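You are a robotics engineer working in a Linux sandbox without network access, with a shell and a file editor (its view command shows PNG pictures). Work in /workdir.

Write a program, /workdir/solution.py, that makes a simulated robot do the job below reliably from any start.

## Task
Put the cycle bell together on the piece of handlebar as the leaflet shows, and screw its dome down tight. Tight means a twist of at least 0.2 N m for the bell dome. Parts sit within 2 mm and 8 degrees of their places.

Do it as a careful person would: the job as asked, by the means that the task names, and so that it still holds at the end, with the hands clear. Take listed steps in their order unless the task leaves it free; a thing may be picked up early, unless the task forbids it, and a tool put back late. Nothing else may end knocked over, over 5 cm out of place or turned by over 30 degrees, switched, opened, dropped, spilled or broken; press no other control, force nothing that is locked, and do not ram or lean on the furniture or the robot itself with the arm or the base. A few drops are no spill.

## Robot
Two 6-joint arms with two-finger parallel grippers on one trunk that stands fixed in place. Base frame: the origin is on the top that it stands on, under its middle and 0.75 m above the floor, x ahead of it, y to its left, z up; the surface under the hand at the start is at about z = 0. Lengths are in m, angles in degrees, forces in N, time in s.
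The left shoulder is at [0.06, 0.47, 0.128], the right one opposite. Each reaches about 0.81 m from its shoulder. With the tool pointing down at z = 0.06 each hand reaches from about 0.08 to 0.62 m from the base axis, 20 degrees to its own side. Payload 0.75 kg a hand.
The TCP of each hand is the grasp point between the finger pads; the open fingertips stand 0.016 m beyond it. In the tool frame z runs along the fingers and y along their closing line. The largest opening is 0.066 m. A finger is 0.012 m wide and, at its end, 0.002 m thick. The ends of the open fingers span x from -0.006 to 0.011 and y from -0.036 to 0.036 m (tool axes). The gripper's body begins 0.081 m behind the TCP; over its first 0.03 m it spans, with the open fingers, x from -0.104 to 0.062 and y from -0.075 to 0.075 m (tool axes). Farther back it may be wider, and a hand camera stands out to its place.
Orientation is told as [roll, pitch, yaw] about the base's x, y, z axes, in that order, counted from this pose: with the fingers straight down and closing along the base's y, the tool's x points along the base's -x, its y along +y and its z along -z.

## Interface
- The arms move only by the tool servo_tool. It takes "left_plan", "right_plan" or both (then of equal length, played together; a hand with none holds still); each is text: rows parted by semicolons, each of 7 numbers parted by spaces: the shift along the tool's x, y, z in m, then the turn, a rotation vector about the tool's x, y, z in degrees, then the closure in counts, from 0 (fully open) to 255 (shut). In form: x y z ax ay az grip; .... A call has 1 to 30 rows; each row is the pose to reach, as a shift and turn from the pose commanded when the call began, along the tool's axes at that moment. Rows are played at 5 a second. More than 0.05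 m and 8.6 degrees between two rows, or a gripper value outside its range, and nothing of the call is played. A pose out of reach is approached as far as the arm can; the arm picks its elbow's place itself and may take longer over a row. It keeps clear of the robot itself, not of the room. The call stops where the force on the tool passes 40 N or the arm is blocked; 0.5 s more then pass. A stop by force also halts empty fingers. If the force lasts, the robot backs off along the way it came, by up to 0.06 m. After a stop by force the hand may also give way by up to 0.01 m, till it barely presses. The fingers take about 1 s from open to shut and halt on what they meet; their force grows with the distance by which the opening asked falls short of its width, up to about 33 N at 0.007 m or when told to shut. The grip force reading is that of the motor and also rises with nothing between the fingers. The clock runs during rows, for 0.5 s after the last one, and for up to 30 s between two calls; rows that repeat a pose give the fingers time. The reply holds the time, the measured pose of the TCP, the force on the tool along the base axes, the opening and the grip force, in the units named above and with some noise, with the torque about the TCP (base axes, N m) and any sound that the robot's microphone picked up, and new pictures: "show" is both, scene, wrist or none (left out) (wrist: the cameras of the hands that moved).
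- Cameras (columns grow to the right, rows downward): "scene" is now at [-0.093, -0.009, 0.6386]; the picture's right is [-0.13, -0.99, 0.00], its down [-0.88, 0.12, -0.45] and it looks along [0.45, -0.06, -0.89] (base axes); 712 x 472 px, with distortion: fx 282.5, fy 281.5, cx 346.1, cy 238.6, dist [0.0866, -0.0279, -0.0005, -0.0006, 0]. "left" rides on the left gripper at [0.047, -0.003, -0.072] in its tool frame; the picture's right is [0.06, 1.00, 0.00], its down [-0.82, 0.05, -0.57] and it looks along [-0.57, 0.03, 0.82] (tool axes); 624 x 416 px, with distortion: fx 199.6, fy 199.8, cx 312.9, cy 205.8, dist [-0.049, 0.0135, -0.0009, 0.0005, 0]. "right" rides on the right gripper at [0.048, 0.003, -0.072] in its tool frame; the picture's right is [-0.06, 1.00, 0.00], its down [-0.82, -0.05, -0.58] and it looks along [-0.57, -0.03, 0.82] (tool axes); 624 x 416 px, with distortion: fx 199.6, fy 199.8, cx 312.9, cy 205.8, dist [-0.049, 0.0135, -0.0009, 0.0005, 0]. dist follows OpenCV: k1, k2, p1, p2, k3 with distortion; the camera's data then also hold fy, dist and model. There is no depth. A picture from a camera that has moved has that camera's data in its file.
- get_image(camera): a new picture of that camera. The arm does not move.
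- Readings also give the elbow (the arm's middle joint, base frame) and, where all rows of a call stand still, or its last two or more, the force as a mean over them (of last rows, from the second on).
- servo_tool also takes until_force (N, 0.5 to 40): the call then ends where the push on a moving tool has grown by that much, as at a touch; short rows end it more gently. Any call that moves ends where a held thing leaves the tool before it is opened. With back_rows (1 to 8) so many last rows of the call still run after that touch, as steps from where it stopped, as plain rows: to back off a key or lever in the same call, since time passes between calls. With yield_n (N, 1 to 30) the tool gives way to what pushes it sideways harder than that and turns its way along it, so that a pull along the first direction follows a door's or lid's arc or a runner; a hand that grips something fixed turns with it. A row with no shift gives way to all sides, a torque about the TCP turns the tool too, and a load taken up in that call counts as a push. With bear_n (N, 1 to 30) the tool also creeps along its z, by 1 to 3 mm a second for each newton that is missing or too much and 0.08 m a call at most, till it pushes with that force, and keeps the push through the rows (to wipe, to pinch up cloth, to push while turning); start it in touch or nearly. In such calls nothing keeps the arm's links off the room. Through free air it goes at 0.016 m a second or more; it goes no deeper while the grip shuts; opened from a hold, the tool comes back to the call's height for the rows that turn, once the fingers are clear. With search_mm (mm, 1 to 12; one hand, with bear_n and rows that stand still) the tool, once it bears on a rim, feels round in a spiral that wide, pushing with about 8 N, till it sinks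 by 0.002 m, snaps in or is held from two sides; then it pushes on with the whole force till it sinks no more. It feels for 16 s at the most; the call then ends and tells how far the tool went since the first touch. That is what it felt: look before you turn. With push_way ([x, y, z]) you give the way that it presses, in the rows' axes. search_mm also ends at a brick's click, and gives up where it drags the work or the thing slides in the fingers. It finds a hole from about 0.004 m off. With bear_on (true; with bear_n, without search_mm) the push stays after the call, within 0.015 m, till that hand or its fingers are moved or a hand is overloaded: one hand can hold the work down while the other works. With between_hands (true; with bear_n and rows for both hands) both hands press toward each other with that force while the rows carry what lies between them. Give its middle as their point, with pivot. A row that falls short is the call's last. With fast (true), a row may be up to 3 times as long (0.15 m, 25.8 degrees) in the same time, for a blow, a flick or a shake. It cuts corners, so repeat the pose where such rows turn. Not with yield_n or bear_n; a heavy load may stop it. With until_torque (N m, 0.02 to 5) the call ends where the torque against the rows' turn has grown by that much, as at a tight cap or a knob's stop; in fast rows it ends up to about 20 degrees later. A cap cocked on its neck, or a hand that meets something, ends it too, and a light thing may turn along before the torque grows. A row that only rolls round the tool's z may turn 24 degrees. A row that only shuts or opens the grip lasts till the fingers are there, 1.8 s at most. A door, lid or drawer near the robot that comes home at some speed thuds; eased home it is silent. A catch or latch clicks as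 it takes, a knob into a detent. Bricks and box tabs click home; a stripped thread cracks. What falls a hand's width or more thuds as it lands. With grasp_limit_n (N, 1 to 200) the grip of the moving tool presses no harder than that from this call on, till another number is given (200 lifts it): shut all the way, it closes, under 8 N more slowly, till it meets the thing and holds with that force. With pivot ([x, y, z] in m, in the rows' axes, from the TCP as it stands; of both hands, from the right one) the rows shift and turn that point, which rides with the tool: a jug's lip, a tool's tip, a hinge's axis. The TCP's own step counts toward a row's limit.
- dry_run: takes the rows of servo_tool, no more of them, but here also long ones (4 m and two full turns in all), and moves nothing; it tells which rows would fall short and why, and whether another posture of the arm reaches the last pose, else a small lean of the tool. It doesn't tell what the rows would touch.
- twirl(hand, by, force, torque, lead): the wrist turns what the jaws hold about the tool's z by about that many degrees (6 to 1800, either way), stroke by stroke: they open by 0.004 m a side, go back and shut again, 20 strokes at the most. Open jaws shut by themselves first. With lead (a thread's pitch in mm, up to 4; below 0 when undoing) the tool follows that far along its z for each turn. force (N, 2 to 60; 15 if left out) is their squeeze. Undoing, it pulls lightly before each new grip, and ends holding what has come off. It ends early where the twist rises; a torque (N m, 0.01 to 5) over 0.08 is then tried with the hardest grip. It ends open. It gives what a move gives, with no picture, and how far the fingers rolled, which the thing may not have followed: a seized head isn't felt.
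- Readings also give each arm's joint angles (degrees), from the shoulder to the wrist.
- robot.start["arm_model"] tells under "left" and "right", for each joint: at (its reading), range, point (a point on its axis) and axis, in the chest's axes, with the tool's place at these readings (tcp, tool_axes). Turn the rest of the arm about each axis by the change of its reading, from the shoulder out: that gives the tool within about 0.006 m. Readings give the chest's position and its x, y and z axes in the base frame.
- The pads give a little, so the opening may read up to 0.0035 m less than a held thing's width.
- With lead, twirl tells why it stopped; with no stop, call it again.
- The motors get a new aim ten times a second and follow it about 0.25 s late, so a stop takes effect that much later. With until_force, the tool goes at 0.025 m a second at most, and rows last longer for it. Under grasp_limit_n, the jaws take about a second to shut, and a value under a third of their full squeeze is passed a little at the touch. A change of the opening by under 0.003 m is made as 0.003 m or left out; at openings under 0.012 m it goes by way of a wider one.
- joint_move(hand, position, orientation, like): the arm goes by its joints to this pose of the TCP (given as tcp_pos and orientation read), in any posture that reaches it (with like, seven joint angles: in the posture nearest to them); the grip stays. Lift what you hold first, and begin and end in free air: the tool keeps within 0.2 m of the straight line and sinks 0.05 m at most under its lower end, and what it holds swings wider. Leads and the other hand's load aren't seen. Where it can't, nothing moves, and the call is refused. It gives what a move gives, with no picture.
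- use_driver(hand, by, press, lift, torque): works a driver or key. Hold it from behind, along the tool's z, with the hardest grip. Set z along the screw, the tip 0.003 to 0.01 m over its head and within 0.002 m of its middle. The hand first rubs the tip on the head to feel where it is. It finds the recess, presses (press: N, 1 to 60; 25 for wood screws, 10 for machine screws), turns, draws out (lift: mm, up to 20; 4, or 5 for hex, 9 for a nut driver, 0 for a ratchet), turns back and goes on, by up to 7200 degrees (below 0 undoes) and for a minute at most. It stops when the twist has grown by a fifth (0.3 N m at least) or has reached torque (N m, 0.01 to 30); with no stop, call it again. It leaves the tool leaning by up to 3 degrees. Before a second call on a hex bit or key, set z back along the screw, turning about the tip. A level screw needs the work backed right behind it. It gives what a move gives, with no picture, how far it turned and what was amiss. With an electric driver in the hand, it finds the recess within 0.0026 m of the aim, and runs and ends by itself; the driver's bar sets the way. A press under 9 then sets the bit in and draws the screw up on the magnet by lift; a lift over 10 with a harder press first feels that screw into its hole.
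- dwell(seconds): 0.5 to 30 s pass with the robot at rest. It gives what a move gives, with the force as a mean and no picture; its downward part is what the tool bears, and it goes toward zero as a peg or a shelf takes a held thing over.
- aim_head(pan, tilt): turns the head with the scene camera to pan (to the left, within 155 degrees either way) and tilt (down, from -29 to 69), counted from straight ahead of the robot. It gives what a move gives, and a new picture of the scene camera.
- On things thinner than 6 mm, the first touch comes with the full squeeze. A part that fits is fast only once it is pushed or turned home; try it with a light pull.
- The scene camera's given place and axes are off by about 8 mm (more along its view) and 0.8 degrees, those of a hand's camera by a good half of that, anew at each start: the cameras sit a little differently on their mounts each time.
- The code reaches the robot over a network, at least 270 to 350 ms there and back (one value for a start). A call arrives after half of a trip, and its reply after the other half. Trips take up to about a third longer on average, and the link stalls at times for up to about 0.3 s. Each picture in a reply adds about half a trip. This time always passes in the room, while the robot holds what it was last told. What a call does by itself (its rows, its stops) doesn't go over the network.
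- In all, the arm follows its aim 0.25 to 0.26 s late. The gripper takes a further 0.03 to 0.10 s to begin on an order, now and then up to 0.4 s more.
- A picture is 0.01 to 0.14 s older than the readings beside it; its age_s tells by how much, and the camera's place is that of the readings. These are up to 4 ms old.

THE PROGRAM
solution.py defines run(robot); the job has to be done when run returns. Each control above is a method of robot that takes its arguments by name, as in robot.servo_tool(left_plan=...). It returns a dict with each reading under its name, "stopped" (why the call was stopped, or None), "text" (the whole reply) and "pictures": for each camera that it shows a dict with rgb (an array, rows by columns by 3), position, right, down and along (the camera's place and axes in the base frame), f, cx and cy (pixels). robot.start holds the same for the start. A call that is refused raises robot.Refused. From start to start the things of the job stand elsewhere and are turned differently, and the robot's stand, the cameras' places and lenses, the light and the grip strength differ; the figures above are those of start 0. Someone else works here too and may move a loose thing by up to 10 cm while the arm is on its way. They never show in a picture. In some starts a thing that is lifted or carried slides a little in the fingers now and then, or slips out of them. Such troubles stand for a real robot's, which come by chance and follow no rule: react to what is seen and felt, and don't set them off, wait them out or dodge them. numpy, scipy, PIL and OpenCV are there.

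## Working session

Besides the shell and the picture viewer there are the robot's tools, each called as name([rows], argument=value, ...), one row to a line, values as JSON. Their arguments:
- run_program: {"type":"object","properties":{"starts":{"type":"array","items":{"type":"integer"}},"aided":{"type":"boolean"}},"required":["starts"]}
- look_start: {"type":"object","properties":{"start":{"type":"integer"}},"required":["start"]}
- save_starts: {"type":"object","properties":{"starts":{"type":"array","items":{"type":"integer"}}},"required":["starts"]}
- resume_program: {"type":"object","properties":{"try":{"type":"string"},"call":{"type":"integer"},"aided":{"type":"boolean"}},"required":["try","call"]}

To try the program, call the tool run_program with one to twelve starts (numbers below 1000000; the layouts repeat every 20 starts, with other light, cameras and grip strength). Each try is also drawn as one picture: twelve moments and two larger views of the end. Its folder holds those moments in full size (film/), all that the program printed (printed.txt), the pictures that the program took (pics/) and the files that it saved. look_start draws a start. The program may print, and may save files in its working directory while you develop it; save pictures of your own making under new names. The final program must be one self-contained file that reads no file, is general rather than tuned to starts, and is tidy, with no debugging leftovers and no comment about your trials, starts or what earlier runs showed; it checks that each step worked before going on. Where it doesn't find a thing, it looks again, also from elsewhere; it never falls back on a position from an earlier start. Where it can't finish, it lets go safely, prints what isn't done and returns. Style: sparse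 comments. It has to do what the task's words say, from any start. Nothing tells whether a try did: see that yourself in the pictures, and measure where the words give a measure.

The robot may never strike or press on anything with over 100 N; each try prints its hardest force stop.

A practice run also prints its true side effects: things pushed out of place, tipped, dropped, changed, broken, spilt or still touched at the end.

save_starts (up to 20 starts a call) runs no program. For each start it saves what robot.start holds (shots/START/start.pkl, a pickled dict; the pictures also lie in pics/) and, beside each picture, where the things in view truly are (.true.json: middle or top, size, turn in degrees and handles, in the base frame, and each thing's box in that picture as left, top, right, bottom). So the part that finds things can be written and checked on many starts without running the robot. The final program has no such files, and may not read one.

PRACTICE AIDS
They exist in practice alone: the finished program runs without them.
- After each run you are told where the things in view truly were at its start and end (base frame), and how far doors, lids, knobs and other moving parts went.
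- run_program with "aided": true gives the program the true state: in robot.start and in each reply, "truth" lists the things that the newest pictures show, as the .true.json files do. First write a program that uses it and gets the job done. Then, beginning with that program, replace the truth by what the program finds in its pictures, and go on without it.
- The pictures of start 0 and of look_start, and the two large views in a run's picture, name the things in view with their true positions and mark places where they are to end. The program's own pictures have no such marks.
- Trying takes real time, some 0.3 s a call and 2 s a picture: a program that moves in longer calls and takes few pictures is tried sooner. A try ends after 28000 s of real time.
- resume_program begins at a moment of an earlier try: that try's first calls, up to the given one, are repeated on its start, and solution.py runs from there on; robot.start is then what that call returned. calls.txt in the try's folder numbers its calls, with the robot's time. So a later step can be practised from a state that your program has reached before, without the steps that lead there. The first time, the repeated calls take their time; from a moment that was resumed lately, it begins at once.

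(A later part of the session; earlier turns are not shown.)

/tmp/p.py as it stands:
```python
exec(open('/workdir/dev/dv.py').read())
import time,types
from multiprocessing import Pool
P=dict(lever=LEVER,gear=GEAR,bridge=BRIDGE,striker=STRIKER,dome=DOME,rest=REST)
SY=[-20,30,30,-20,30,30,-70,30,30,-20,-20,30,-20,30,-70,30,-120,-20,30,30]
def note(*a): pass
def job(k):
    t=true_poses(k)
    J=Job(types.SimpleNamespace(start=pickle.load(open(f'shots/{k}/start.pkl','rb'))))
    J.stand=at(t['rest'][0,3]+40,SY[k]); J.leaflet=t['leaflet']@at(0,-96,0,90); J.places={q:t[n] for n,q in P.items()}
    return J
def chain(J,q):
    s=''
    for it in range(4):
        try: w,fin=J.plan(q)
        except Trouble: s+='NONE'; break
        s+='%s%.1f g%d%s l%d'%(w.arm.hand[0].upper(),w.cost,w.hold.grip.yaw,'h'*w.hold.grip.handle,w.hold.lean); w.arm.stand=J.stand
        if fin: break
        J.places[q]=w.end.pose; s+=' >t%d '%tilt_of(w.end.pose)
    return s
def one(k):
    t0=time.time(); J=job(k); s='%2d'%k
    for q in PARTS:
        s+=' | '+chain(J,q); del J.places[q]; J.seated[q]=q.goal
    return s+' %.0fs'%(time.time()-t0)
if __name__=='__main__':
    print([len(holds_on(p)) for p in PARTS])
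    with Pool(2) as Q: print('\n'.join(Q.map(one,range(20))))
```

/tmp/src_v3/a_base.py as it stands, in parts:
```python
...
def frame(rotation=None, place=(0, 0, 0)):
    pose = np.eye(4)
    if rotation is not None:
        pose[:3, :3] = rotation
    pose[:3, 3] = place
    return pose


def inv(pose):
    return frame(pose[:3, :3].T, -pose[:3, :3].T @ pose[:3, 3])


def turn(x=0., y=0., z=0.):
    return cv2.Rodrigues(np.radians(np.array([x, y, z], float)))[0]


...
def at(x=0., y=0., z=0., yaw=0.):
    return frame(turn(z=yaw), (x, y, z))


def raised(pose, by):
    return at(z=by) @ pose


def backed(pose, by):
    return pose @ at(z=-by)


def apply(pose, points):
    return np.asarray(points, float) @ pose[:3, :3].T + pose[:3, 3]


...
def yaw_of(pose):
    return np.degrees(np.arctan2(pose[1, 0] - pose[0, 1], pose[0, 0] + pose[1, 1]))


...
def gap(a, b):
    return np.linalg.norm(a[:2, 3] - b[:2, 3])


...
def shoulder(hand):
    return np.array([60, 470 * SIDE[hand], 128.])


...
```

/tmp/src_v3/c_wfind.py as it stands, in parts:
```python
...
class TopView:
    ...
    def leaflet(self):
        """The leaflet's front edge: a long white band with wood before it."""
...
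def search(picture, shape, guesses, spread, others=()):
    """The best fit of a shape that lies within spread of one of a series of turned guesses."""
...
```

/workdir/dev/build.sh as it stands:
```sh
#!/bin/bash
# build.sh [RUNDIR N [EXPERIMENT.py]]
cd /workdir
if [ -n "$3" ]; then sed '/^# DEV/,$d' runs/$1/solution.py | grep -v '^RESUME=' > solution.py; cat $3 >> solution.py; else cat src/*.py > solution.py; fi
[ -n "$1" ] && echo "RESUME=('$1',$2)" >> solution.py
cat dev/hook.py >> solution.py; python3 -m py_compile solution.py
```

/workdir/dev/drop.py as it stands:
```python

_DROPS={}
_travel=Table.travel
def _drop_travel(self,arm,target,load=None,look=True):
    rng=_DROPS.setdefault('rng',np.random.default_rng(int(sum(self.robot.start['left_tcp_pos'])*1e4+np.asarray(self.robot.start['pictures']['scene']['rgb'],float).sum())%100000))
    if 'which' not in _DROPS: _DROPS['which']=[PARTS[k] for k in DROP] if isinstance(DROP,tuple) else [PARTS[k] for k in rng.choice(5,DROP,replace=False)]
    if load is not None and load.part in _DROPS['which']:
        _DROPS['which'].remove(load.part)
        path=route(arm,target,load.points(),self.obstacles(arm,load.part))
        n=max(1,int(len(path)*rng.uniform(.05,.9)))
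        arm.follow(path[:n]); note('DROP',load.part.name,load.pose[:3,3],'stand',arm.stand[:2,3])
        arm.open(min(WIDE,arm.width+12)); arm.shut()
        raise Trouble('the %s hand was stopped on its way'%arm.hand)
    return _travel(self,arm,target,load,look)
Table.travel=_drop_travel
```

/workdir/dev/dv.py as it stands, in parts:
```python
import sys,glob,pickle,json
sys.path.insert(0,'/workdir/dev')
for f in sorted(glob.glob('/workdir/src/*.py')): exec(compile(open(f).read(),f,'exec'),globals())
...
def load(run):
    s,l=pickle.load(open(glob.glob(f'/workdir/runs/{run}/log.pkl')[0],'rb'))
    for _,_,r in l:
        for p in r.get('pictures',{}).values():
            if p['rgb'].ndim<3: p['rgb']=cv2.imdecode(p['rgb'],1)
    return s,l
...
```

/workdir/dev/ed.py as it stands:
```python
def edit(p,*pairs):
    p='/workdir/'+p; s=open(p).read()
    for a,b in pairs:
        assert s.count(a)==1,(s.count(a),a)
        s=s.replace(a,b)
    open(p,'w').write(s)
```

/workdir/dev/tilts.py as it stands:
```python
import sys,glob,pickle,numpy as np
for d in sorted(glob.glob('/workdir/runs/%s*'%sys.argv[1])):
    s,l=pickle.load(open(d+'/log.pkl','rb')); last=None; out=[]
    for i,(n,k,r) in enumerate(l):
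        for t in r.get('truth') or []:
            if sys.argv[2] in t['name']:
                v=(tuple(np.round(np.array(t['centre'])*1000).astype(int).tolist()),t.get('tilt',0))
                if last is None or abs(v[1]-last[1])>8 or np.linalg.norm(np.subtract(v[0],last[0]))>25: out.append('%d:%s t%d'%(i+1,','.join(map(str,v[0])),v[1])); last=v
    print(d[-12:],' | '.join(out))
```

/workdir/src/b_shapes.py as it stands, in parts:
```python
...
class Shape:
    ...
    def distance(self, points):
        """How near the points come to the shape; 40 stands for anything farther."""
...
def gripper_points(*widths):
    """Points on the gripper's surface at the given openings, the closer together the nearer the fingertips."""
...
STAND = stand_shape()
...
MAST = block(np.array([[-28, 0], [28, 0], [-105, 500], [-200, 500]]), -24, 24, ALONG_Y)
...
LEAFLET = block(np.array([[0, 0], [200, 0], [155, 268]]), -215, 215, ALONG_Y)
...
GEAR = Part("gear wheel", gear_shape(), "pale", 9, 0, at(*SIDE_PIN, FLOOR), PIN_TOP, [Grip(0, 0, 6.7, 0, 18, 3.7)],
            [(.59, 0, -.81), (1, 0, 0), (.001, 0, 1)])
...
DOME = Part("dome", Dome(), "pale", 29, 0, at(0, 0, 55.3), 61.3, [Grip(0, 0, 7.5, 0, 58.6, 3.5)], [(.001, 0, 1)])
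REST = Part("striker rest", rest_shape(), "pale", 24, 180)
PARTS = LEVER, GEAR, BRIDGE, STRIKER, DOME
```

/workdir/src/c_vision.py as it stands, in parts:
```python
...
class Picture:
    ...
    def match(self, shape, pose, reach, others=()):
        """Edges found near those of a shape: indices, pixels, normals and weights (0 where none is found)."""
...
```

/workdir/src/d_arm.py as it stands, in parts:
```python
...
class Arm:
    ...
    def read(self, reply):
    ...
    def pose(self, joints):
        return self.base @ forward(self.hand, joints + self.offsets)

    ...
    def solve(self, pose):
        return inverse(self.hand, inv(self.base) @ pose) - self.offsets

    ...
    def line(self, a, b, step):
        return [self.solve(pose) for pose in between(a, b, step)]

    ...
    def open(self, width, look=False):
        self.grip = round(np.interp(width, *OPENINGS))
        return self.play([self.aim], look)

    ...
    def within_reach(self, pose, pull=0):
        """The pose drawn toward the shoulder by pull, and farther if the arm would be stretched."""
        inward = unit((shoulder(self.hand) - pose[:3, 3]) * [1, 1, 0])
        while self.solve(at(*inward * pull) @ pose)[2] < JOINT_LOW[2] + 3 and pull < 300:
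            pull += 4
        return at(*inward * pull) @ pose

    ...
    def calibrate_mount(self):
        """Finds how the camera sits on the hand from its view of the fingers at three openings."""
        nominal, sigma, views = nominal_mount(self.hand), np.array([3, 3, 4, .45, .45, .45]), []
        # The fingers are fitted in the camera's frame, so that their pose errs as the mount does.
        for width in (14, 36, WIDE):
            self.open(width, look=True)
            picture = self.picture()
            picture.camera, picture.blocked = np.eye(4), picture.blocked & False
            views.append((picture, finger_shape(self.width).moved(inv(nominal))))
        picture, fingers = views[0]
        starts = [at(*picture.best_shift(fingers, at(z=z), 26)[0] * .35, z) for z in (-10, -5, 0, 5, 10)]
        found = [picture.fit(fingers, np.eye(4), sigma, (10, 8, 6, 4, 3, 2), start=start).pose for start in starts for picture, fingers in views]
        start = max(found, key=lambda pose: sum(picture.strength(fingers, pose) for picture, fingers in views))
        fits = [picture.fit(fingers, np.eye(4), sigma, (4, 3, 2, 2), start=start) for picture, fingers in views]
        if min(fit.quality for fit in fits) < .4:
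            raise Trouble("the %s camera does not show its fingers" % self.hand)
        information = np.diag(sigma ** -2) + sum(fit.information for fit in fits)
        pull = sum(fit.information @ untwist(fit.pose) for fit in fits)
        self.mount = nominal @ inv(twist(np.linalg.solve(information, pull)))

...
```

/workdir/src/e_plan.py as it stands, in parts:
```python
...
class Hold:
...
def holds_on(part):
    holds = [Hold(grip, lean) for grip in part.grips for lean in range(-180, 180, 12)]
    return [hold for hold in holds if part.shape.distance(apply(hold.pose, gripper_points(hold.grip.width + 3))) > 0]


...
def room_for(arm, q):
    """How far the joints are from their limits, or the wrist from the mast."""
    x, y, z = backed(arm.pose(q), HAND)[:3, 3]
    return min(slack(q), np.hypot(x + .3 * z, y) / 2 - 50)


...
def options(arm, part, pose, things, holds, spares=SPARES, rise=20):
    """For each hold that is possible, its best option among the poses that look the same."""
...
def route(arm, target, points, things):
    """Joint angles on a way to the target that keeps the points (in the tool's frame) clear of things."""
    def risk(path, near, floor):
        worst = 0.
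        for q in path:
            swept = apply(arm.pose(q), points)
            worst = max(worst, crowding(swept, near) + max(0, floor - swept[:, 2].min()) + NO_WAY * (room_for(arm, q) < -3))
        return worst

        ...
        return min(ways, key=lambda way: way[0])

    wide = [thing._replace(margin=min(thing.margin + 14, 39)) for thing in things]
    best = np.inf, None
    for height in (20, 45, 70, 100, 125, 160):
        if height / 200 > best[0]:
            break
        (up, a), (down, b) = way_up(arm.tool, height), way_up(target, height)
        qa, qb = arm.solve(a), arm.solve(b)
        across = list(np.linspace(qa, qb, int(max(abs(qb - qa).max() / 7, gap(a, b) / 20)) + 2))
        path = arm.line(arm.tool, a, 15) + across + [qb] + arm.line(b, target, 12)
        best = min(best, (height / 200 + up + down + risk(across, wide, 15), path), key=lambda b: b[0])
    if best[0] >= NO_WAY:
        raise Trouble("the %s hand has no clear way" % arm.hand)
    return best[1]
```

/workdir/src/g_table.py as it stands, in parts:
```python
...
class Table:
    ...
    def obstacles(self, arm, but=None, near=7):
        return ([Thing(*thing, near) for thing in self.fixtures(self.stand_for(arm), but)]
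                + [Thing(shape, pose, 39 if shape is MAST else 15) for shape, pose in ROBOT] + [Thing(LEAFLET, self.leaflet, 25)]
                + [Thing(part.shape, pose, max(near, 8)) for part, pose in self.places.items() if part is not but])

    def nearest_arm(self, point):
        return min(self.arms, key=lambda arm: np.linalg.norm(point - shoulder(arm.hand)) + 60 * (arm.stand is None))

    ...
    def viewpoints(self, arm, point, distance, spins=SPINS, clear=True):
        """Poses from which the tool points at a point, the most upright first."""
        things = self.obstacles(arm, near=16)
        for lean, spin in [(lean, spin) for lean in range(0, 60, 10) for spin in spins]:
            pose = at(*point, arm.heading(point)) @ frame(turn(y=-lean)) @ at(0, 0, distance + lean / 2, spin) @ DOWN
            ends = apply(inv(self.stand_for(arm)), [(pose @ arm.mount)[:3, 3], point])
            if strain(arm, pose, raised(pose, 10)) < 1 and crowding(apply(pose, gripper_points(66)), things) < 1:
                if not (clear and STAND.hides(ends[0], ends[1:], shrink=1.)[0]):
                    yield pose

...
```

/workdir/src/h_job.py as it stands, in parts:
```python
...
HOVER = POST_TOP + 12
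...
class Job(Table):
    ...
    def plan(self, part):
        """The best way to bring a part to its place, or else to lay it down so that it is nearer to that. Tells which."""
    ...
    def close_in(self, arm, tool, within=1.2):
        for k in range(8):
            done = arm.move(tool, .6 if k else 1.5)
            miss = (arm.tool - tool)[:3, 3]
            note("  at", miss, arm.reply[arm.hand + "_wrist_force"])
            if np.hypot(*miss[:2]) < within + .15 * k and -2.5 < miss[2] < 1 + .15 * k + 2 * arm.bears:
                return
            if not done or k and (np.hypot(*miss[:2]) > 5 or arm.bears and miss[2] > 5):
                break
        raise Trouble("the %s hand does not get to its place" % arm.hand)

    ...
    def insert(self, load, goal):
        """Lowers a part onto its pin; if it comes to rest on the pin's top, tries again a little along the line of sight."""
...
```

```bash
cd /workdir && python3 - <<'E'
import sys; sys.path.insert(0,'/workdir/dev')
from ed import edit
edit('src/d_arm.py',("(-10, -5, 0, 5, 10)","(-14, -7, 0, 7, 14)"))
edit('src/g_table.py',("for lean, spin in [(lean, spin) for lean in range(0, 60, 10) for spin in spins]:","for lean, spin in product((0, 10, -10, 20, -20, 30, -30, 40, 50), spins):"),("distance + lean / 2","distance + abs(lean) / 2"))
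E
for s in 310 311; do grep -B5 -A3 "no clear way" runs/029_start$s/notes.txt | cut -c1-170; echo; done; grep -B6 -A14 "no hand can" runs/029_start316/notes.txt | cut -c1-170; python3 dev/tilts.py 029_start316 dome; grep "stroke\|tighten" runs/029_start316/notes.txt | tail -4
```

```text
[286]   refit [ 0.44 -0.25 -0.11] -0.69 0.79 at [  19.79 -153.46   -0.69]
[287]   at [-0.4  -0.08 -0.09] [0.1, 0.9, 1.8]
[289]    held [-0.31  0.07 -0.15 -0.91  0.36 -1.  ] 0.81 loose [-0.34  0.06 -0.39 -0.82  2.4  -1.52] 0.83
[289]   width 56.70 32.30 miss [-0.28  0.06 -0.44]
[290]    held [-0.06  0.1   0.27 -0.23  0.33 -0.53] 0.73 loose [-0.08  0.06  0.04 -0.57  2.48  0.65] 0.78
[290] TROUBLE the right hand has no clear way
[296]   down 0.46 0.46 0.21 [0.1, 0.8, 9.7]
[299] ===== assemble dome
[302]   sees dome 0.65 [ 119.3  -136.93   -0.01] 0.55 0.00 moved 6.44

[225]   refit [-0.23 -0.2  -0.05] -1.04 0.81 at [  3.95 204.17   0.44]
[226]   at [1.12 0.42 0.17] [0.3, -0.8, 2.7]
[228]    held [ 0.48  0.05 -0.24  0.16  0.51 -0.  ] 0.86 loose [ 0.49  0.02 -0.35  0.09  1.12 -1.6 ] 0.86
[228]   width 57.30 32.70 miss [-0.39  0.05 -0.16]
[229]    held [ 0.01  0.    0.06 -0.01  0.04 -0.2 ] 0.69 loose [-0.   -0.01  0.03 -0.08  0.49 -1.11] 0.67
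[229] TROUBLE the left hand has no clear way
[233]   down 0.96 0.96 0.14 [-0.3, 1.6, 16.3]
[236] ===== assemble dome
[239]   sees dome 0.46 [130.91 197.04  28.99] 41.21 179.94 moved 14.47

[216] TROUBLE the right hand was stopped on its way
[219] ===== assemble dome
[222]   sees dome 0.42 [ 66.99 -17.37  -0.01] -0.44 0.00 moved inf
[225]   sees dome 0.75 [ 62.47 -41.1   28.97] -47.44 179.94 moved 24.16
[225]   first look 0.92 [ 63.71 -42.95  31.56] 74.07 168.88 1.80
[229]   examined 2 0.88 [ 65.   -42.51  31.15] 160.24 168.97 1.40
[229] TROUBLE no hand can take the dome where it lies
[231] ===== assemble dome
[235]   sees dome 0.44 [ 50.78 -48.29  29.  ] 143.85 179.94 moved 15.35
[238]   sees dome 0.75 [ 63.31 -42.45  28.94] 105.43 179.94 moved 13.82
[238]   sees striker rest 0.61 [ 333.29 -342.79   -0.07] 91.65 0.02 moved 6.59
[238]   first look 0.88 [ 64.88 -40.68   9.35] -0.74 21.58 -1.43
[241]   examined 2 0.75 [ 63.84 -41.87  30.48] 116.64 179.03 1.47
[241]  plan right RELAY to tilt 49 43.40 (0, 0, 7.5, 0, 58.6, 3.5, 0, False, 0) lean -132 open 65.60 costs 2.91 35.47 [199.67  32.3 ]
[245]   refit [ 1.44  0.15 -1.24] 145.39 0.77 at [ 65.27 -41.72  29.24]
[246]   refit [ 0.7   0.37 -1.93] -40.64 0.77 at [ 65.97 -41.36  27.31]
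[247]   at [ 1.08  1.62 -0.87] [0.5, 0.2, 2.6]
[248]   at [ 0.48  0.92 -0.88] [0.7, 1.7, -1.3]
[250]    held [-0.32  0.2   0.83 -0.2   0.71 -4.5 ] 0.87 loose [-0.75  0.17 -0.69 -0.01  3.85 -5.31] 0.91
[250]   width 57.00 25.20 miss [0.34 0.26 0.43]
[251]    held [-0.06  0.02  0.03  0.02  0.58 -0.21] 0.88 loose [-0.44 -0.    0.55 -0.08  3.77 -0.21] 0.90
029_start316 1:143,-60,15 t0 | 214:196,-62,118 t1 | 215:64,-42,16 t169 | 252:137,16,93 t97 | 253:192,40,86 t52 | 257:237,11,15 t0 | 298:374,-120,100 t0 | 305:375,-120,70 t0
[333]   stroke 599.53 58.20 15.50 tip [ 0.22 -0.44 59.59] 0.06
[346]   stroke 898.56 57.30 17.10 tip [ 0.11 -0.12 59.75] 0.10
[358]   stroke 1067.22 58.60 15.40 tip [-0.13 -0.48 58.44] -0.22
[376]    tighten [-0.13  0.08  0.27  0.3   0.28  0.33  0.35  0.35  0.38  0.39  0.4   0.36  0.38  0.37  0.43  0.35  0.35  0.26]
```

```bash
cd /workdir && cat > /tmp/rt.py <<'E'
exec(open('/tmp/p.py').read().split("def one")[0])
import itertools
def mind(arm,path,points,shape,pose): return min(shape.distance(apply(inv(pose)@arm.pose(q),points)) for q in path)
def one(k):
    J=job(k); s='%2d'%k
    for a in J.arms: a.stand=J.stand
    for q in PARTS:
        w,fin=J.plan(q); arm=w.arm; pose=J.places.pop(q)
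        arm.joints=arm.solve(backed(w.start.tool,20)); pts=np.r_[gripper_points(round(w.hold.grip.width)),apply(inv(w.start.tool)@w.start.pose,q.shape.skin)]
        try:
            path=route(arm,arm.within_reach(raised(w.end.tool,HOVER-w.end.pose[2,3] if fin else 14)),pts,J.obstacles(arm))
            s+=' | m%2.0f l%2.0f s%2.0f w%2.0f'%(mind(arm,path,pts,MAST,at()),mind(arm,path,pts,LEAFLET,J.leaflet),mind(arm,path[:-4],pts,STAND,J.stand),min(room_for(arm,x) for x in path))
        except Trouble: s+=' | NONE'
        J.seated[q]=q.goal
    return s
if __name__=='__main__':
    with Pool(2) as Q: print('\n'.join(Q.map(one,range(20))))
E
OMP_NUM_THREADS=1 python3 /tmp/rt.py
```

```text
 0 | m40 l40 s23 w17 | m40 l40 s37 w 5 | m40 l40 s16 w23 | m40 l40 s26 w13 | m40 l40 s29 w22
 1 | m40 l34 s19 w 4 | m40 l40 s31 w12 | m40 l40 s16 w 4 | m40 l31 s21 w19 | m40 l40 s22 w 6
 2 | m40 l40 s22 w 9 | m40 l32 s22 w28 | m40 l40 s27 w12 | m40 l40 s24 w32 | m40 l40 s28 w 6
 3 | m40 l40 s23 w 9 | m40 l40 s22 w15 | m40 l40 s20 w17 | m40 l40 s25 w23 | m40 l40 s30 w14
 4 | m40 l40 s23 w27 | m40 l40 s27 w 4 | m40 l40 s22 w25 | m40 l40 s22 w 6 | m40 l40 s22 w 3
 5 | m40 l40 s22 w24 | m40 l40 s25 w28 | m40 l40 s19 w 8 | m40 l40 s22 w 5 | m40 l40 s25 w30
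 6 | m40 l40 s22 w16 | m40 l40 s24 w13 | m40 l40 s22 w14 | m40 l40 s29 w34 | m40 l40 s25 w19
 7 | m40 l40 s23 w27 | m40 l40 s30 w12 | m40 l40 s23 w25 | m40 l40 s24 w 4 | m40 l40 s22 w18
 8 | m40 l40 s22 w27 | m40 l40 s28 w 4 | m40 l40 s31 w10 | m40 l40 s22 w 5 | m40 l40 s23 w20
 9 | m40 l40 s20 w11 | m40 l40 s22 w 6 | m40 l40 s27 w23 | m40 l40 s27 w13 | m40 l40 s27 w14
10 | m40 l40 s23 w22 | m40 l40 s28 w24 | m40 l40 s 8 w25 | m40 l40 s14 w38 | NONE
11 | m40 l40 s27 w15 | m40 l40 s24 w22 | m40 l40 s21 w33 | m40 l40 s22 w 6 | NONE
12 | m40 l40 s22 w35 | m40 l40 s16 w 4 | m40 l40 s31 w30 | m40 l40 s28 w28 | m40 l40 s23 w 9
13 | m40 l40 s23 w27 | m40 l40 s23 w16 | m40 l40 s18 w19 | m40 l40 s22 w32 | m40 l40 s23 w15
14 | m40 l40 s23 w 6 | m40 l40 s22 w38 | m40 l40 s15 w37 | m40 l40 s31 w 5 | m40 l39 s24 w 6
15 | m40 l40 s27 w 7 | m40 l40 s23 w28 | m40 l40 s21 w12 | m40 l40 s23 w 7 | m40 l40 s24 w33
16 | m40 l40 s26 w 7 | m40 l40 s20 w10 | m40 l40 s35 w21 | m40 l40 s27 w16 | m40 l40 s22 w35
17 | m40 l40 s22 w 4 | m40 l40 s12 w13 | m40 l40 s26 w23 | m40 l40 s22 w 9 | m40 l40 s24 w14
18 | m40 l40 s22 w24 | m40 l40 s24 w27 | m40 l40 s31 w25 | m40 l40 s30 w14 | m40 l40 s32 w17
19 | m40 l38 s24 w24 | m37 l40 s25 w22 | m40 l40 s25 w33 | m40 l24 s37 w 4 | m40 l40 s30 w 9
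```

```bash
cd /workdir && python3 - <<'E'
import sys; sys.path.insert(0,'/workdir/dev')
from ed import edit
edit('src/e_plan.py',
("""        qa, qb = arm.solve(a), arm.solve(b)
        across = list(np.linspace(qa, qb, int(max(abs(qb - qa).max() / 7, gap(a, b) / 20)) + 2))
        path = arm.line(arm.tool, a, 15) + across + [qb] + arm.line(b, target, 12)
        best = min(best, (height / 200 + up + down + risk(across, wide, 15), path), key=lambda b: b[0])
""","""        qa, qb = arm.solve(a), arm.solve(b)
        straight = np.linspace(qa, qb, int(max(abs(qb - qa).max() / 7, gap(a, b) / 20)) + 2)
        # The way across may bow toward the shoulder.
        for pull in (0, 60, 120):
            cost = height / 200 + up + down + pull / 60
            if cost < best[0]:
                bow = pull * np.sin(np.linspace(0, np.pi, len(straight)))
                across = [arm.solve(arm.within_reach(arm.pose(q), by)) if by > 1 else q for q, by in zip(straight, bow)]
                path = arm.line(arm.tool, a, 15) + across + [qb] + arm.line(b, target, 12)
                best = min(best, (cost + risk(across, wide, 15), path), key=lambda b: b[0])
"""))
E
OMP_NUM_THREADS=1 python3 /tmp/rt.py | sed -n '11,12p;18,20p'
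```

```text
10 | m40 l40 s23 w22 | m40 l40 s28 w24 | m40 l40 s 8 w25 | m40 l40 s14 w38 | m40 l40 s40 w 8
11 | m40 l40 s27 w15 | m40 l40 s24 w22 | m40 l40 s21 w33 | m40 l40 s22 w 6 | m40 l40 s40 w 8
17 | m40 l40 s22 w 4 | m40 l40 s12 w13 | m40 l40 s26 w23 | m40 l40 s22 w 9 | m40 l40 s24 w14
18 | m40 l40 s22 w24 | m40 l40 s24 w27 | m40 l40 s31 w25 | m40 l40 s30 w14 | m40 l40 s32 w17
19 | m40 l38 s24 w24 | m37 l40 s25 w22 | m40 l40 s25 w33 | m40 l24 s37 w 4 | m40 l40 s30 w 9
```

```bash
cd /workdir && cat > /tmp/cov.py <<'E'
exec(open('/tmp/p.py').read().split("def one")[0])
def row(x):
    J=job(13); J.places={}; s='%4d '%x
    for a in J.arms: a.stand=J.stand
    for y in range(-400,401,40):
        p=np.array([x,y,4.]); arm=J.nearest_arm(p)
        if min(t.shape.distance(apply(inv(t.pose),p[None])) for t in J.obstacles(None))<10: s+=' ##'; continue
        v=[next((1 for d in ds for _ in J.viewpoints(arm,p,d)),0) for ds in ((100,130),(50,75,100))]
        g=any(options(a,GEAR,at(x,y),J.obstacles(a),holds_on(GEAR)) for a in J.arms)
        s+=' '+('.' if all(v) else 'v')+('.' if g else 'g')
    return s
if __name__=='__main__':
    with Pool(2) as Q: print('\n'.join(Q.map(row,range(520,-81,-40))))
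E
OMP_NUM_THREADS=1 python3 /tmp/cov.py
```

```text
 520  .. .. .. .. .. .. ## ## ## ## ## ## ## ## ## ## ## .. .. .. ..
 480  .. .. .. .. .. .. .. .. .. .. .. .. .. .. .. ## ## .. .. .. ..
 440  .. .. .. .. .. .. .. .. .. .. .. .. .. .. .. .. .. .. .. .. ..
 400  .. .. .. .. .. .. .. .. .. .. .. .. .. .. .. .. .. .. .. .. ..
 360  .. .. .. .. .. .. .. .. .. ## ## ## ## .. .. .. .. .. .. .. ..
 320  .. .. .. .. .. .. .. .. .. ## ## ## ## .. .. .. .. .. .. .. ..
 280  .. .. .. .. .. .. .. .. .. .. .. .. .. .. .. .. .. .. .. .. ..
 240  .. .. .. .. .. .. .. .. .. .. .. .. .. .. .. .. .. .. .. .. ..
 200  .. .. .. .. .. .. .. .. .. .. .. .. .. .. .. .. .. .. .. .. ..
 160  ## .. .. .. .. .. .. .. .. .. .. .. .. .. .. .. .. .. .. .. ##
 120  ## ## .. .. .. .. .. .. .. .. .. .. .. .. .. .. .. .. .. ## ##
  80  ## ## .. .. .. .. .. .. .. .. .. .. .. .. .. .. .. .. .. ## ##
  40  ## ## .. .. .. .. .. .. .. ## ## ## .. .. .. .. .. .. .. ## ##
   0  ## ## .. .. .. .. .. .. .. ## ## ## .. .. .. .. .. .. .. ## ##
 -40  ## .. .. .. .. .. .. .. .. ## ## ## .. .. .. .. .. .. .. .. ##
 -80  .. .. .. .. .. .. .. .. .. v. vg v. .. .. .. .. .. .. .. .. ..
```

```bash
cd /workdir && python3 - <<'E'
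import sys; sys.path.insert(0,'/workdir/dev')
from ed import edit
edit('src/h_job.py',("if not done or k and (np.hypot","if not done or arm.push > 20 or k and (np.hypot"))
E
dev/build.sh; echo "DROP=2" >> solution.py; cat dev/drop.py >> solution.py
```

```text
(no output)
```

run_program(starts=[314,315,320,321,322,323,324,325,326,327], aided=true)

```text
start 314: the program ran to its end; ended at 974 s after 321 calls; force stops 0; side effects: none; picture: runs/030_start314/film.png
truly, at the start (base frame, m): red thumb lever middle [0.208, 0.094, 0.008], turned 70.0 degrees; cream gear wheel middle [0.259, -0.054, 0.005], turned -124.0 degrees; blue gear bridge middle [0.365, -0.125, 0.003], turned -66.0 degrees; bell striker middle [0.277, 0.08, 0.011], turned -120.0 degrees; bell dome middle [0.438, -0.051, 0.015], turned -29.0 degrees; striker rest middle [0.285, -0.28, 0.01], turned -90.0 degrees; bell leaflet middle [0.589, -0.07, 0.133], turned -90.0 degrees; scrap tray middle [0.32, 0.47, 0.013], turned -90.0 degrees
truly, at the end (base frame, m): red thumb lever middle [0.301, -0.073, 0.054], turned -87.0 degrees; cream gear wheel middle [0.325, -0.084, 0.051], turned 69.0 degrees; blue gear bridge middle [0.315, -0.078, 0.06], turned 146.0 degrees; bell striker middle [0.325, -0.07, 0.06], turned -87.0 degrees; bell dome middle [0.325, -0.07, 0.068], turned -129.0 degrees; scrap tray middle [0.32, 0.47, 0.013], turned -90.0 degrees; striker rest middle [0.285, -0.28, 0.01], turned -90.0 degrees; cracked seal middle [0.415, 0.54, 0.007], turned -90.0 degrees; new seal middle [0.23, 0.55, 0.007], turned -90.0 degrees; bell leaflet middle [0.589, -0.07, 0.133], turned -90.0 degrees; pump leaflet middle [0.589, 0.66, 0.133], turned -90.0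 degrees
Trouble: the thumb lever has moved.
Trouble: the left hand was stopped on its way.
Trouble: the gear wheel has moved.
Trouble: the right hand was stopped on its way.
The bell is together; its dome took a twist of 0.46 N m.
calls 321 pics 132 t 973.6 cpu 180

start 315: the program ran to its end; ended at 1260 s after 386 calls; force stops 0; side effects: none; picture: runs/030_start315/film.png
truly, at the start (base frame, m): red thumb lever middle [0.197, 0.239, 0.008], turned 91.0 degrees; cream gear wheel middle [0.376, 0.108, 0.005], turned -125.0 degrees; blue gear bridge middle [0.302, -0.082, 0.003], turned -53.0 degrees; bell striker middle [0.237, -0.066, 0.011], turned -18.0 degrees; bell dome middle [0.205, 0.065, 0.015], turned -12.0 degrees; bell leaflet middle [0.529, 0.094, 0.133], turned -89.0 degrees; striker rest middle [0.285, -0.18, 0.01], turned -90.0 degrees; scrap tray middle [0.32, 0.57, 0.013], turned -90.0 degrees
truly, at the end (base frame, m): red thumb lever middle [0.301, 0.027, 0.054], turned -89.0 degrees; bell dome middle [0.325, 0.03, 0.068], turned -8.0 degrees; scrap tray middle [0.32, 0.57, 0.013], turned -90.0 degrees; striker rest middle [0.285, -0.18, 0.01], turned -90.0 degrees; bell leaflet middle [0.529, 0.094, 0.133], turned -89.0 degrees; cracked seal middle [0.415, 0.64, 0.007], turned -90.0 degrees; new seal middle [0.23, 0.65, 0.007], turned -90.0 degrees
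Trouble: the left hand was stopped on its way.
Trouble: the right hand has no clear way.
Trouble: the right hand has no clear way.
Trouble: the right hand was stopped on its way.
Trouble: the right hand has no clear way.
Trouble: the right hand was stopped on its way.
The bell is together; its dome took a twist of 0.56 N m.
calls 386 pics 168 t 1259.8 cpu 299

start 320: the program ran to its end; ended at 2202 s after 485 calls; force stops 0; side effects: none; picture: runs/030_start320/film.png
truly, at the start (base frame, m): red thumb lever middle [0.385, 0.186, 0.008], turned -175.0 degrees; cream gear wheel middle [0.201, 0.15, 0.005], turned 69.0 degrees; blue gear bridge middle [0.416, -0.118, 0.003], turned -88.0 degrees; bell striker middle [0.354, -0.156, 0.011], turned -21.0 degrees; bell dome middle [0.306, 0.148, 0.015], turned -46.0 degrees; striker rest middle [0.335, -0.23, 0.01], turned -90.0 degrees; bell leaflet middle [0.644, -0.034, 0.133], turned -92.0 degrees; scrap tray middle [0.37, 0.52, 0.013], turned -90.0 degrees
truly, at the end (base frame, m): red thumb lever middle [0.351, -0.023, 0.054], turned -85.0 degrees; cream gear wheel middle [0.375, -0.035, 0.051], turned 70.0 degrees; blue gear bridge middle [0.365, -0.028, 0.06], turned -34.0 degrees; bell striker middle [0.389, -0.122, 0.006], turned -82.0 degrees; bell dome middle [0.306, 0.148, 0.015], turned -46.0 degrees; striker rest middle [0.335, -0.23, 0.01], turned -90.0 degrees; scrap tray middle [0.37, 0.52, 0.013], turned -90.0 degrees; new seal middle [0.28, 0.6, 0.007], turned -90.0 degrees; cracked seal middle [0.465, 0.59, 0.007], turned -90.0 degrees
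Trouble: the thumb lever has moved.
Trouble: the right hand was stopped on its way.
Trouble: the right hand was stopped on its way.
Trouble: the striker is not where it was seen.
Trouble: the striker is not where it was seen.
Trouble: the striker is not where it was seen.
Trouble: the striker is not where it was seen.
Trouble: the striker is not where it was seen.
Trouble: the striker was not found.
Trouble: the striker is not where it was seen.
Trouble: the striker was not found.
Trouble: the striker is not where it was seen.
Not done: put on the striker; put on the dome; screw the dome tight; see that all sits straight.
calls 485 pics 216 t 2202.1 cpu 928

start 321: the program ran to its end; ended at 901 s after 308 calls; force stops 0; side effects: none; picture: runs/030_start321/film.png
truly, at the start (base frame, m): red thumb lever middle [0.506, -0.05, 0.008], turned 2.0 degrees; cream gear wheel middle [0.32, 0.238, 0.005], turned 69.0 degrees; blue gear bridge middle [0.446, 0.026, 0.003], turned -48.0 degrees; bell striker middle [0.495, 0.073, 0.011], turned 44.0 degrees; bell dome middle [0.277, -0.063, 0.015], turned -24.0 degrees; striker rest middle [0.335, -0.18, 0.01], turned -90.0 degrees; bell leaflet middle [0.646, 0.118, 0.133], turned -91.0 degrees
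truly, at the end (base frame, m): red thumb lever middle [0.351, 0.027, 0.054], turned -88.0 degrees; bell dome middle [0.375, 0.03, 0.068], turned 22.0 degrees; striker rest middle [0.335, -0.18, 0.01], turned -90.0 degrees; scrap tray middle [0.37, 0.57, 0.013], turned -90.0 degrees; new seal middle [0.28, 0.65, 0.007], turned -90.0 degrees; cracked seal middle [0.465, 0.64, 0.007], turned -90.0 degrees; bell leaflet middle [0.646, 0.118, 0.133], turned -91.0 degrees
Trouble: the left hand was stopped on its way.
Trouble: the left hand was stopped on its way.
The bell is together; its dome took a twist of 0.67 N m.
calls 308 pics 137 t 900.9 cpu 149

start 322: the program ran to its end; ended at 983 s after 281 calls; force stops 0; side effects: none; picture: runs/030_start322/film.png
truly, at the start (base frame, m): red thumb lever middle [0.184, 0.078, 0.008], turned 133.0 degrees; cream gear wheel middle [0.404, 0.088, 0.005], turned -111.0 degrees; blue gear bridge middle [0.253, -0.1, 0.003], turned -110.0 degrees; bell striker middle [0.344, 0.172, 0.011], turned 21.0 degrees; bell dome middle [0.331, -0.267, 0.015], turned 38.0 degrees; striker rest middle [0.285, -0.18, 0.01], turned -90.0 degrees; bell leaflet middle [0.531, 0.069, 0.133], turned -91.0 degrees
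truly, at the end (base frame, m): red thumb lever middle [0.301, 0.027, 0.054], turned -88.0 degrees; cream gear wheel middle [0.325, 0.015, 0.051], turned -3.0 degrees; blue gear bridge middle [0.315, 0.022, 0.06], turned -34.0 degrees; bell striker middle [0.325, 0.03, 0.06], turned 93.0 degrees; bell dome middle [0.413, -0.028, 0.016], turned 113.0 degrees; striker rest middle [0.285, -0.18, 0.01], turned -90.0 degrees; scrap tray middle [0.32, 0.57, 0.013], turned -90.0 degrees; cracked seal middle [0.415, 0.64, 0.007], turned -90.0 degrees; new seal middle [0.23, 0.65, 0.007], turned -90.0 degrees; bell leaflet middle [0.532, 0.069, 0.133], turned -91.0 degrees
Trouble: the gear bridge has moved.
Trouble: the right hand was stopped on its way.
Trouble: the right hand was stopped on its way.
Trouble: no hand can take the dome where it lies.
Trouble: no hand can take the dome where it lies.
Trouble: no hand can take the dome where it lies.
Trouble: no hand can take the dome where it lies.
Trouble: no hand can take the dome where it lies.
Trouble: no hand can take the dome where it lies.
Trouble: no hand can take the dome where it lies.
Trouble: no hand can take the dome where it lies.
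Trouble: no hand can take the dome where it lies.
Not done: put on the dome; screw the dome tight; see that all sits straight.
calls 281 pics 125 t 982.8 cpu 231

start 323: the program ran to its end; ended at 1063 s after 358 calls; force stops 0; side effects: none; picture: runs/030_start323/film.png
truly, at the start (base frame, m): red thumb lever middle [0.26, 0.124, 0.008], turned -165.0 degrees; cream gear wheel middle [0.311, 0.085, 0.005], turned -25.0 degrees; blue gear bridge middle [0.193, -0.028, 0.003], turned -32.0 degrees; bell striker middle [0.213, -0.149, 0.011], turned -153.0 degrees; bell dome middle [0.123, -0.173, 0.015], turned 127.0 degrees; striker rest middle [0.235, -0.23, 0.01], turned -90.0 degrees; bell leaflet middle [0.52, -0.078, 0.133], turned -89.0 degrees
truly, at the end (base frame, m): red thumb lever middle [0.251, -0.023, 0.054], turned -88.0 degrees; bell dome middle [0.275, -0.02, 0.068], turned -35.0 degrees; scrap tray middle [0.27, 0.52, 0.013], turned -90.0 degrees; striker rest middle [0.235, -0.23, 0.01], turned -89.0 degrees; cracked seal middle [0.365, 0.59, 0.007], turned -90.0 degrees; new seal middle [0.18, 0.6, 0.007], turned -90.0 degrees; bell leaflet middle [0.52, -0.078, 0.133], turned -89.0 degrees; pump leaflet middle [0.539, 0.71, 0.133], turned -90.0 degrees
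Trouble: the left hand was stopped on its way.
Trouble: the right hand was stopped on its way.
The bell is together; its dome took a twist of 0.74 N m.
calls 358 pics 142 t 1062.8 cpu 184

start 324: the program ran to its end; ended at 1078 s after 356 calls; force stops 0; side effects: none; picture: runs/030_start324/film.png
truly, at the start (base frame, m): red thumb lever middle [0.274, 0.089, 0.008], turned 63.0 degrees; cream gear wheel middle [0.481, -0.018, 0.005], turned 26.0 degrees; blue gear bridge middle [0.441, -0.083, 0.003], turned -78.0 degrees; bell striker middle [0.485, 0.083, 0.011], turned 27.0 degrees; bell dome middle [0.214, -0.072, 0.015], turned 37.0 degrees; striker rest middle [0.335, -0.18, 0.01], turned -90.0 degrees; bell leaflet middle [0.644, 0.005, 0.133], turned -90.0 degrees
truly, at the end (base frame, m): red thumb lever middle [0.351, 0.027, 0.054], turned -90.0 degrees; bell dome middle [0.375, 0.03, 0.068], turned 0.0 degrees; striker rest middle [0.335, -0.18, 0.01], turned -90.0 degrees; scrap tray middle [0.37, 0.57, 0.013], turned -90.0 degrees; new seal middle [0.28, 0.65, 0.007], turned -90.0 degrees; cracked seal middle [0.465, 0.64, 0.007], turned -90.0 degrees
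Trouble: the left hand was stopped on its way.
Trouble: the left hand has no clear way.
Trouble: the left hand does not get to its place.
Trouble: the right hand was stopped on its way.
The bell is together; its dome took a twist of 0.45 N m.
calls 356 pics 133 t 1077.5 cpu 214

start 325: the program ran to its end; ended at 1133 s after 374 calls; force stops 0; side effects: none; picture: runs/030_start325/film.png
truly, at the start (base frame, m): red thumb lever middle [0.407, 0.059, 0.008], turned -5.0 degrees; cream gear wheel middle [0.24, 0.069, 0.005], turned -100.0 degrees; blue gear bridge middle [0.362, -0.058, 0.003], turned -71.0 degrees; bell striker middle [0.423, -0.075, 0.011], turned -3.0 degrees; bell dome middle [0.134, 0.086, 0.015], turned -131.0 degrees; striker rest middle [0.285, -0.18, 0.01], turned -90.0 degrees; bell leaflet middle [0.566, -0.062, 0.133], turned -91.0 degrees
truly, at the end (base frame, m): red thumb lever middle [0.301, 0.027, 0.054], turned -87.0 degrees; bell dome middle [0.325, 0.03, 0.068], turned -108.0 degrees; scrap tray middle [0.32, 0.57, 0.013], turned -90.0 degrees; striker rest middle [0.285, -0.18, 0.01], turned -90.0 degrees; cracked seal middle [0.415, 0.64, 0.007], turned -90.0 degrees; new seal middle [0.23, 0.65, 0.007], turned -90.0 degrees; bell leaflet middle [0.566, -0.062, 0.133], turned -91.0 degrees
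Trouble: the left hand was stopped on its way.
Trouble: the thumb lever does not go onto its pin.
Trouble: the left hand was stopped on its way.
The bell is together; its dome took a twist of 0.43 N m.
calls 374 pics 171 t 1133.2 cpu 194

start 326: the program ran to its end; ended at 813 s after 271 calls; force stops 0; side effects: none; picture: runs/030_start326/film.png
truly, at the start (base frame, m): red thumb lever middle [0.358, -0.091, 0.008], turned -4.0 degrees; cream gear wheel middle [0.149, 0.075, 0.005], turned -156.0 degrees; blue gear bridge middle [0.358, -0.215, 0.003], turned -75.0 degrees; bell striker middle [0.087, -0.058, 0.011], turned -83.0 degrees; bell dome middle [0.347, -0.306, 0.015], turned -140.0 degrees; cracked seal middle [0.365, 0.54, 0.007], turned -90.0 degrees; scrap tray middle [0.27, 0.47, 0.013], turned -90.0 degrees; pump leaflet middle [0.538, 0.66, 0.133], turned -90.0 degrees; striker rest middle [0.235, -0.28, 0.01], turned -90.0 degrees
truly, at the end (base frame, m): red thumb lever middle [0.251, -0.073, 0.054], turned -88.0 degrees; bell dome middle [0.275, -0.07, 0.068], turned -124.0 degrees; scrap tray middle [0.27, 0.47, 0.013], turned -90.0 degrees; striker rest middle [0.235, -0.28, 0.01], turned -90.0 degrees; cracked seal middle [0.365, 0.54, 0.007], turned -90.0 degrees; new seal middle [0.18, 0.55, 0.007], turned -90.0 degrees; pump leaflet middle [0.538, 0.66, 0.133], turned -90.0 degrees; bell leaflet middle [0.533, -0.051, 0.133], turned -87.0 degrees
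Trouble: the right hand was stopped on its way.
Trouble: the right hand was stopped on its way.
The bell is together; its dome took a twist of 0.55 N m.
calls 271 pics 106 t 812.4 cpu 148

start 327: the program ran to its end; ended at 1924 s after 446 calls; force stops 0; side effects: none; picture: runs/030_start327/film.png
truly, at the start (base frame, m): red thumb lever middle [0.448, 0.25, 0.008], turned -163.0 degrees; cream gear wheel middle [0.256, 0.14, 0.005], turned 74.0 degrees; blue gear bridge middle [0.462, -0.124, 0.003], turned -80.0 degrees; bell striker middle [0.391, -0.257, 0.011], turned -129.0 degrees; bell dome middle [0.276, -0.029, 0.015], turned -173.0 degrees; striker rest middle [0.335, -0.18, 0.01], turned -90.0 degrees; bell leaflet middle [0.629, -0.026, 0.133], turned -92.0 degrees
truly, at the end (base frame, m): red thumb lever middle [0.351, 0.027, 0.054], turned -86.0 degrees; cream gear wheel middle [0.375, 0.016, 0.051], turned 58.0 degrees; blue gear bridge middle [0.365, 0.021, 0.06], turned 146.0 degrees; bell striker middle [0.472, -0.027, 0.006], turned 92.0 degrees; bell dome middle [0.276, -0.029, 0.015], turned -173.0 degrees; striker rest middle [0.335, -0.18, 0.01], turned -90.0 degrees; scrap tray middle [0.37, 0.57, 0.013], turned -90.0 degrees; new seal middle [0.28, 0.65, 0.007], turned -90.0 degrees; cracked seal middle [0.465, 0.64, 0.007], turned -90.0 degrees
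Trouble: the right hand was stopped on its way.
Trouble: the right hand was stopped on its way.
Trouble: the striker is not where it was seen.
Trouble: the striker was not found.
Trouble: the striker is not where it was seen.
Trouble: the striker was not found.
Trouble: the striker is not where it was seen.
Trouble: the striker is not where it was seen.
Trouble: the striker was not found.
Trouble: the striker is not where it was seen.
Trouble: the striker is not where it was seen.
Not done: put on the striker; put on the dome; screw the dome tight; see that all sits straight.
calls 446 pics 189 t 1923.7 cpu 774
```

```bash
cd /workdir && for s in 320 327; do python3 dev/tilts.py 030_start$s "bell striker"; grep "sees striker [0-9]\|first look\|examined\|DROP" runs/030_start$s/notes.txt | sed -n '/DROP striker/,$p' | cut -c1-120 | head -12; done; python3 dev/tilts.py 030_start322 dome; grep "examined" runs/030_start322/notes.txt | tail -2; for s in 315 324; do grep -B2 "no clear way\|not get to" runs/030_start$s/notes.txt | cut -c1-150; done
```

```text
030_start320 1:354,-156,11 t0 | 153:366,-114,117 t1 | 154:389,-122,6 t90
[153] DROP striker [ 367.43 -113.46  105.23] stand [375.17 -19.08]
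[158]   sees striker 0.53 [ 375.91 -123.54    5.75] -82.37 90.00 moved inf
[160]   first look 0.50 [ 378.98 -123.81    5.65] -81.30 90.06 -0.12
[163]   examined 2 0.37 [ 378.65 -122.67    5.35] -81.18 90.65 -0.57
[211]   sees striker 0.28 [ 564.95 -251.58   22.22] -18.26 179.94 moved inf
[213]   first look 0.30 [ 571.63 -250.94    3.98] 14.56 81.83 -1.71
[216]   examined 2 0.12 [ 563.91 -239.81   22.45] 127.96 171.43 -1.22
[266]   sees striker 0.30 [363.27 -33.75   9.55] -125.08 90.00 moved inf
[268]   first look 0.24 [344.69 -52.66   9.54] -83.55 89.95 3.79
[317]   sees striker 0.30 [384.29 -28.66   5.75] 134.26 90.00 moved inf
[320]   first look 0.35 [361.44 -46.51  53.9 ] -26.69 90.07 48.13
[322]   examined 2 0.29 [364.98 -45.06  53.96] -22.58 96.22 46.17
030_start327 1:391,-257,11 t0 | 185:414,-204,100 t16 | 186:417,-85,98 t19 | 187:403,-24,106 t11 | 188:472,-27,6 t88
[187] DROP striker [405.04 -23.37  93.04] stand [377.28  28.  ]
[196]   sees striker 0.66 [461.13 -28.81   5.74] -88.92 90.00 moved inf
[199]   first look 0.54 [463.58 -28.79   5.56] -86.01 90.04 -0.20
[201]   examined 2 0.39 [464.26 -29.03   4.8 ] -86.26 90.07 -0.96
[255]   sees striker 0.57 [461.4  -29.28   5.75] -86.73 90.00 moved inf
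[258]   first look 0.50 [463.99 -29.17   5.52] -85.65 90.00 -0.23
[260]   examined 2 0.37 [463.82 -28.71   5.03] -85.98 89.78 -0.72
[314]   sees striker 0.63 [461.76 -27.66   5.75] -89.76 90.00 moved inf
[317]   first look 0.52 [464.17 -28.93   5.58] -85.73 90.00 -0.17
[319]   examined 2 0.38 [463.92 -29.09   4.77] -85.99 90.02 -0.98
[372]   sees striker 0.28 [367.51 -38.45  22.22] -0.96 179.94 moved inf
[375]   first look 0.23 [365.3  -32.22  21.77] -22.39 176.48 -0.59
030_start322 1:331,-267,15 t0 | 167:349,-26,122 t0 | 168:413,-28,16 t169
[265]   examined 2 0.98 [415.9  -38.93  30.33] 40.74 168.83 0.57
[277]   examined 2 0.94 [415.92 -38.81  30.21] -110.70 169.06 0.47
[45]   calib right [-0.24 -0.05 -0.02  0.1   0.19  0.12] 0.67 347.77
[45]   stand [327.94  35.68] 0.12 offsets [-0.    0.49 -0.28 -2.93 -1.01  0.84] base [-9.81 11.63]
[46] TROUBLE the right hand has no clear way
--
[54]   examined 2 0.62 [ 98.51 260.1    4.53] 159.78 90.32 0.14
[54]  plan right RELAY to tilt 0 21.14 (-24.45, -4, 10.5, 270, 4.1, 3, 4, True, 0) lean 36 open 18.10 costs 8.23 6.62 [161.76 -30.29]
[56] TROUBLE the right hand has no clear way
--
[75]   examined 2 0.61 [ 98.37 260.28   4.57] 160.00 90.11 0.21
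[75]  plan right RELAY to tilt 0 23.09 (-24.45, -4, 10.5, 270, 4.1, 3, 4, True, 0) lean 36 open 18.10 costs 9.18 7.62 [161.76 -30.29]
[77] TROUBLE the right hand has no clear way
[48]   width 3.90 31.30 miss [-0.89 -0.46  1.22]
[49]    held [-0.17 -0.03  0.3  -0.71 -0.35  0.15] 0.70 loose [-0.26 -0.18  0.46 -1.03 -0.64  0.18] 0.69
[49] TROUBLE the left hand has no clear way
--
[79]   at [3.12 0.08 6.52] [-0.6, 5.9, 15.5]
[80]   at [ 2.83 -0.15  6.82] [-6.8, 14.3, 24.9]
[80] TROUBLE the left hand does not get to its place
```

```bash
cd /workdir && cat > /tmp/ex.py <<'E'
import glob,re,pickle,numpy as np
rows=[]
for d in sorted(glob.glob('/workdir/runs/02[459]*')+glob.glob('/workdir/runs/03*')):
    L=open(d+'/notes.txt').read().split('\n'); s,l=pickle.load(open(d+'/log.pkl','rb')); part=None
    for ln in L:
        m=re.search(r'===== assemble (.*)',ln)
        if m: part=m.group(1)
        if 'first look' in ln: f=float(ln.split('look')[1].split()[0])
        m=re.match(r'\[(\d+)\]\s+examined \d ([\d.]+) \[(.*?)\] (\S+) (\S+)',ln)
        if m:
            i=int(m.group(1)); p=np.array(m.group(3).split(),float)
            t=[t for _,_,r in l[:i] for t in r.get('truth') or [] if t['name'].endswith(part)][-1]
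            ok=np.linalg.norm(np.array(t['centre'][:2])*1000-p[:2])<24
            tl=abs(float(m.group(5))-t.get('tilt',0)); tl=min(tl,abs(180-tl)) if 'bridge' in part else tl
            rows.append((float(m.group(2)),f,part.split()[-1][:3],'T' if ok and tl<25 else 'w' if ok else 'F'))
print(len(rows)); print(' '.join('%.2f/%.2f%s%s'%r for r in sorted(rows) if r[0]<.52 and r[0]>.2 or r[3]!='T' and r[0]>.2))
E
python3 /tmp/ex.py; cat > /tmp/dd.py <<'E'
exec(open('/tmp/p.py').read().split("def one")[0])
J=job(2); J.places={REST:J.places[REST]}; J.seated={p:p.goal for p in PARTS[:4]}
print(J.leaflet[:3,3],yaw_of(J.leaflet))
import subprocess
for dx in (0,-4,-8):
  J.leaflet=at(dx)@J.leaflet
  for a in (0,90,180,270):
    J.places[DOME]=at(416,-39,30.3,a)@frame(turn(x=169))
    print(dx,a,[{h.lean:round(o.cost,1) for h,o in options(arm,DOME,J.places[DOME],J.obstacles(arm,DOME),holds_on(DOME)).items()} for arm in J.arms])
print(chain(J,DOME))
E
python3 /tmp/dd.py | cut -c1-200 | tail -9
```

```text
-4 0 [{-168: np.float64(3.5), -156: np.float64(9.0), 156: np.float64(9.0)}, {-168: np.float64(3.5), -156: np.float64(8.2), -144: np.float64(11.3), 132: np.float64(15.7), 144: np.float64(8.1), 156: np.
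-4 90 [{-168: np.float64(4.4), -156: np.float64(14.8), 156: np.float64(6.7), 168: np.float64(2.7)}, {-180: np.float64(2.3), -168: np.float64(4.4), -156: np.float64(10.8), 144: np.float64(13.7), 156: n
-4 180 [{-156: np.float64(4.9), 144: np.float64(6.8), 156: np.float64(7.4)}, {-180: np.float64(6.7), -168: np.float64(3.8), -156: np.float64(4.0), -144: np.float64(8.0), 132: np.float64(8.1), 144: np.
-4 270 [{-156: np.float64(4.5), -144: np.float64(9.9), 120: np.float64(21.6), 144: np.float64(4.6)}, {-168: np.float64(3.0), -156: np.float64(1.7), -144: np.float64(5.3), -132: np.float64(8.9), 120: n
-8 0 [{-168: np.float64(6.7), -156: np.float64(14.2), 156: np.float64(14.7)}, {-168: np.float64(6.7), -156: np.float64(14.2), 156: np.float64(14.6)}]
-8 90 [{-168: np.float64(7.3), -156: np.float64(19.1), 156: np.float64(11.0), 168: np.float64(5.6)}, {-180: np.float64(5.3), -168: np.float64(7.3), -156: np.float64(19.2), 156: np.float64(10.9), 168: 
-8 180 [{-156: np.float64(8.3), 144: np.float64(10.1)}, {-168: np.float64(7.3), -156: np.float64(7.5), 132: np.float64(12.8), 144: np.float64(9.6), 156: np.float64(7.4)}]
-8 270 [{-156: np.float64(8.6), -144: np.float64(12.2), 120: np.float64(25.5), 144: np.float64(7.2)}, {-168: np.float64(6.6), -156: np.float64(4.2), -144: np.float64(9.5), -132: np.float64(13.0), 120:
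R52.6 g0 l-132 >t49 R3.5 g0 l36Traceback (most recent call last):
  File "/tmp/ex.py", line 15, in <module>
    rows.append((float(m.group(2)),f,part.split()[-1][:3],'T' if ok and tl<25 else 'w' if ok else 'F'))
                                   ^
NameError: name 'f' is not defined
```

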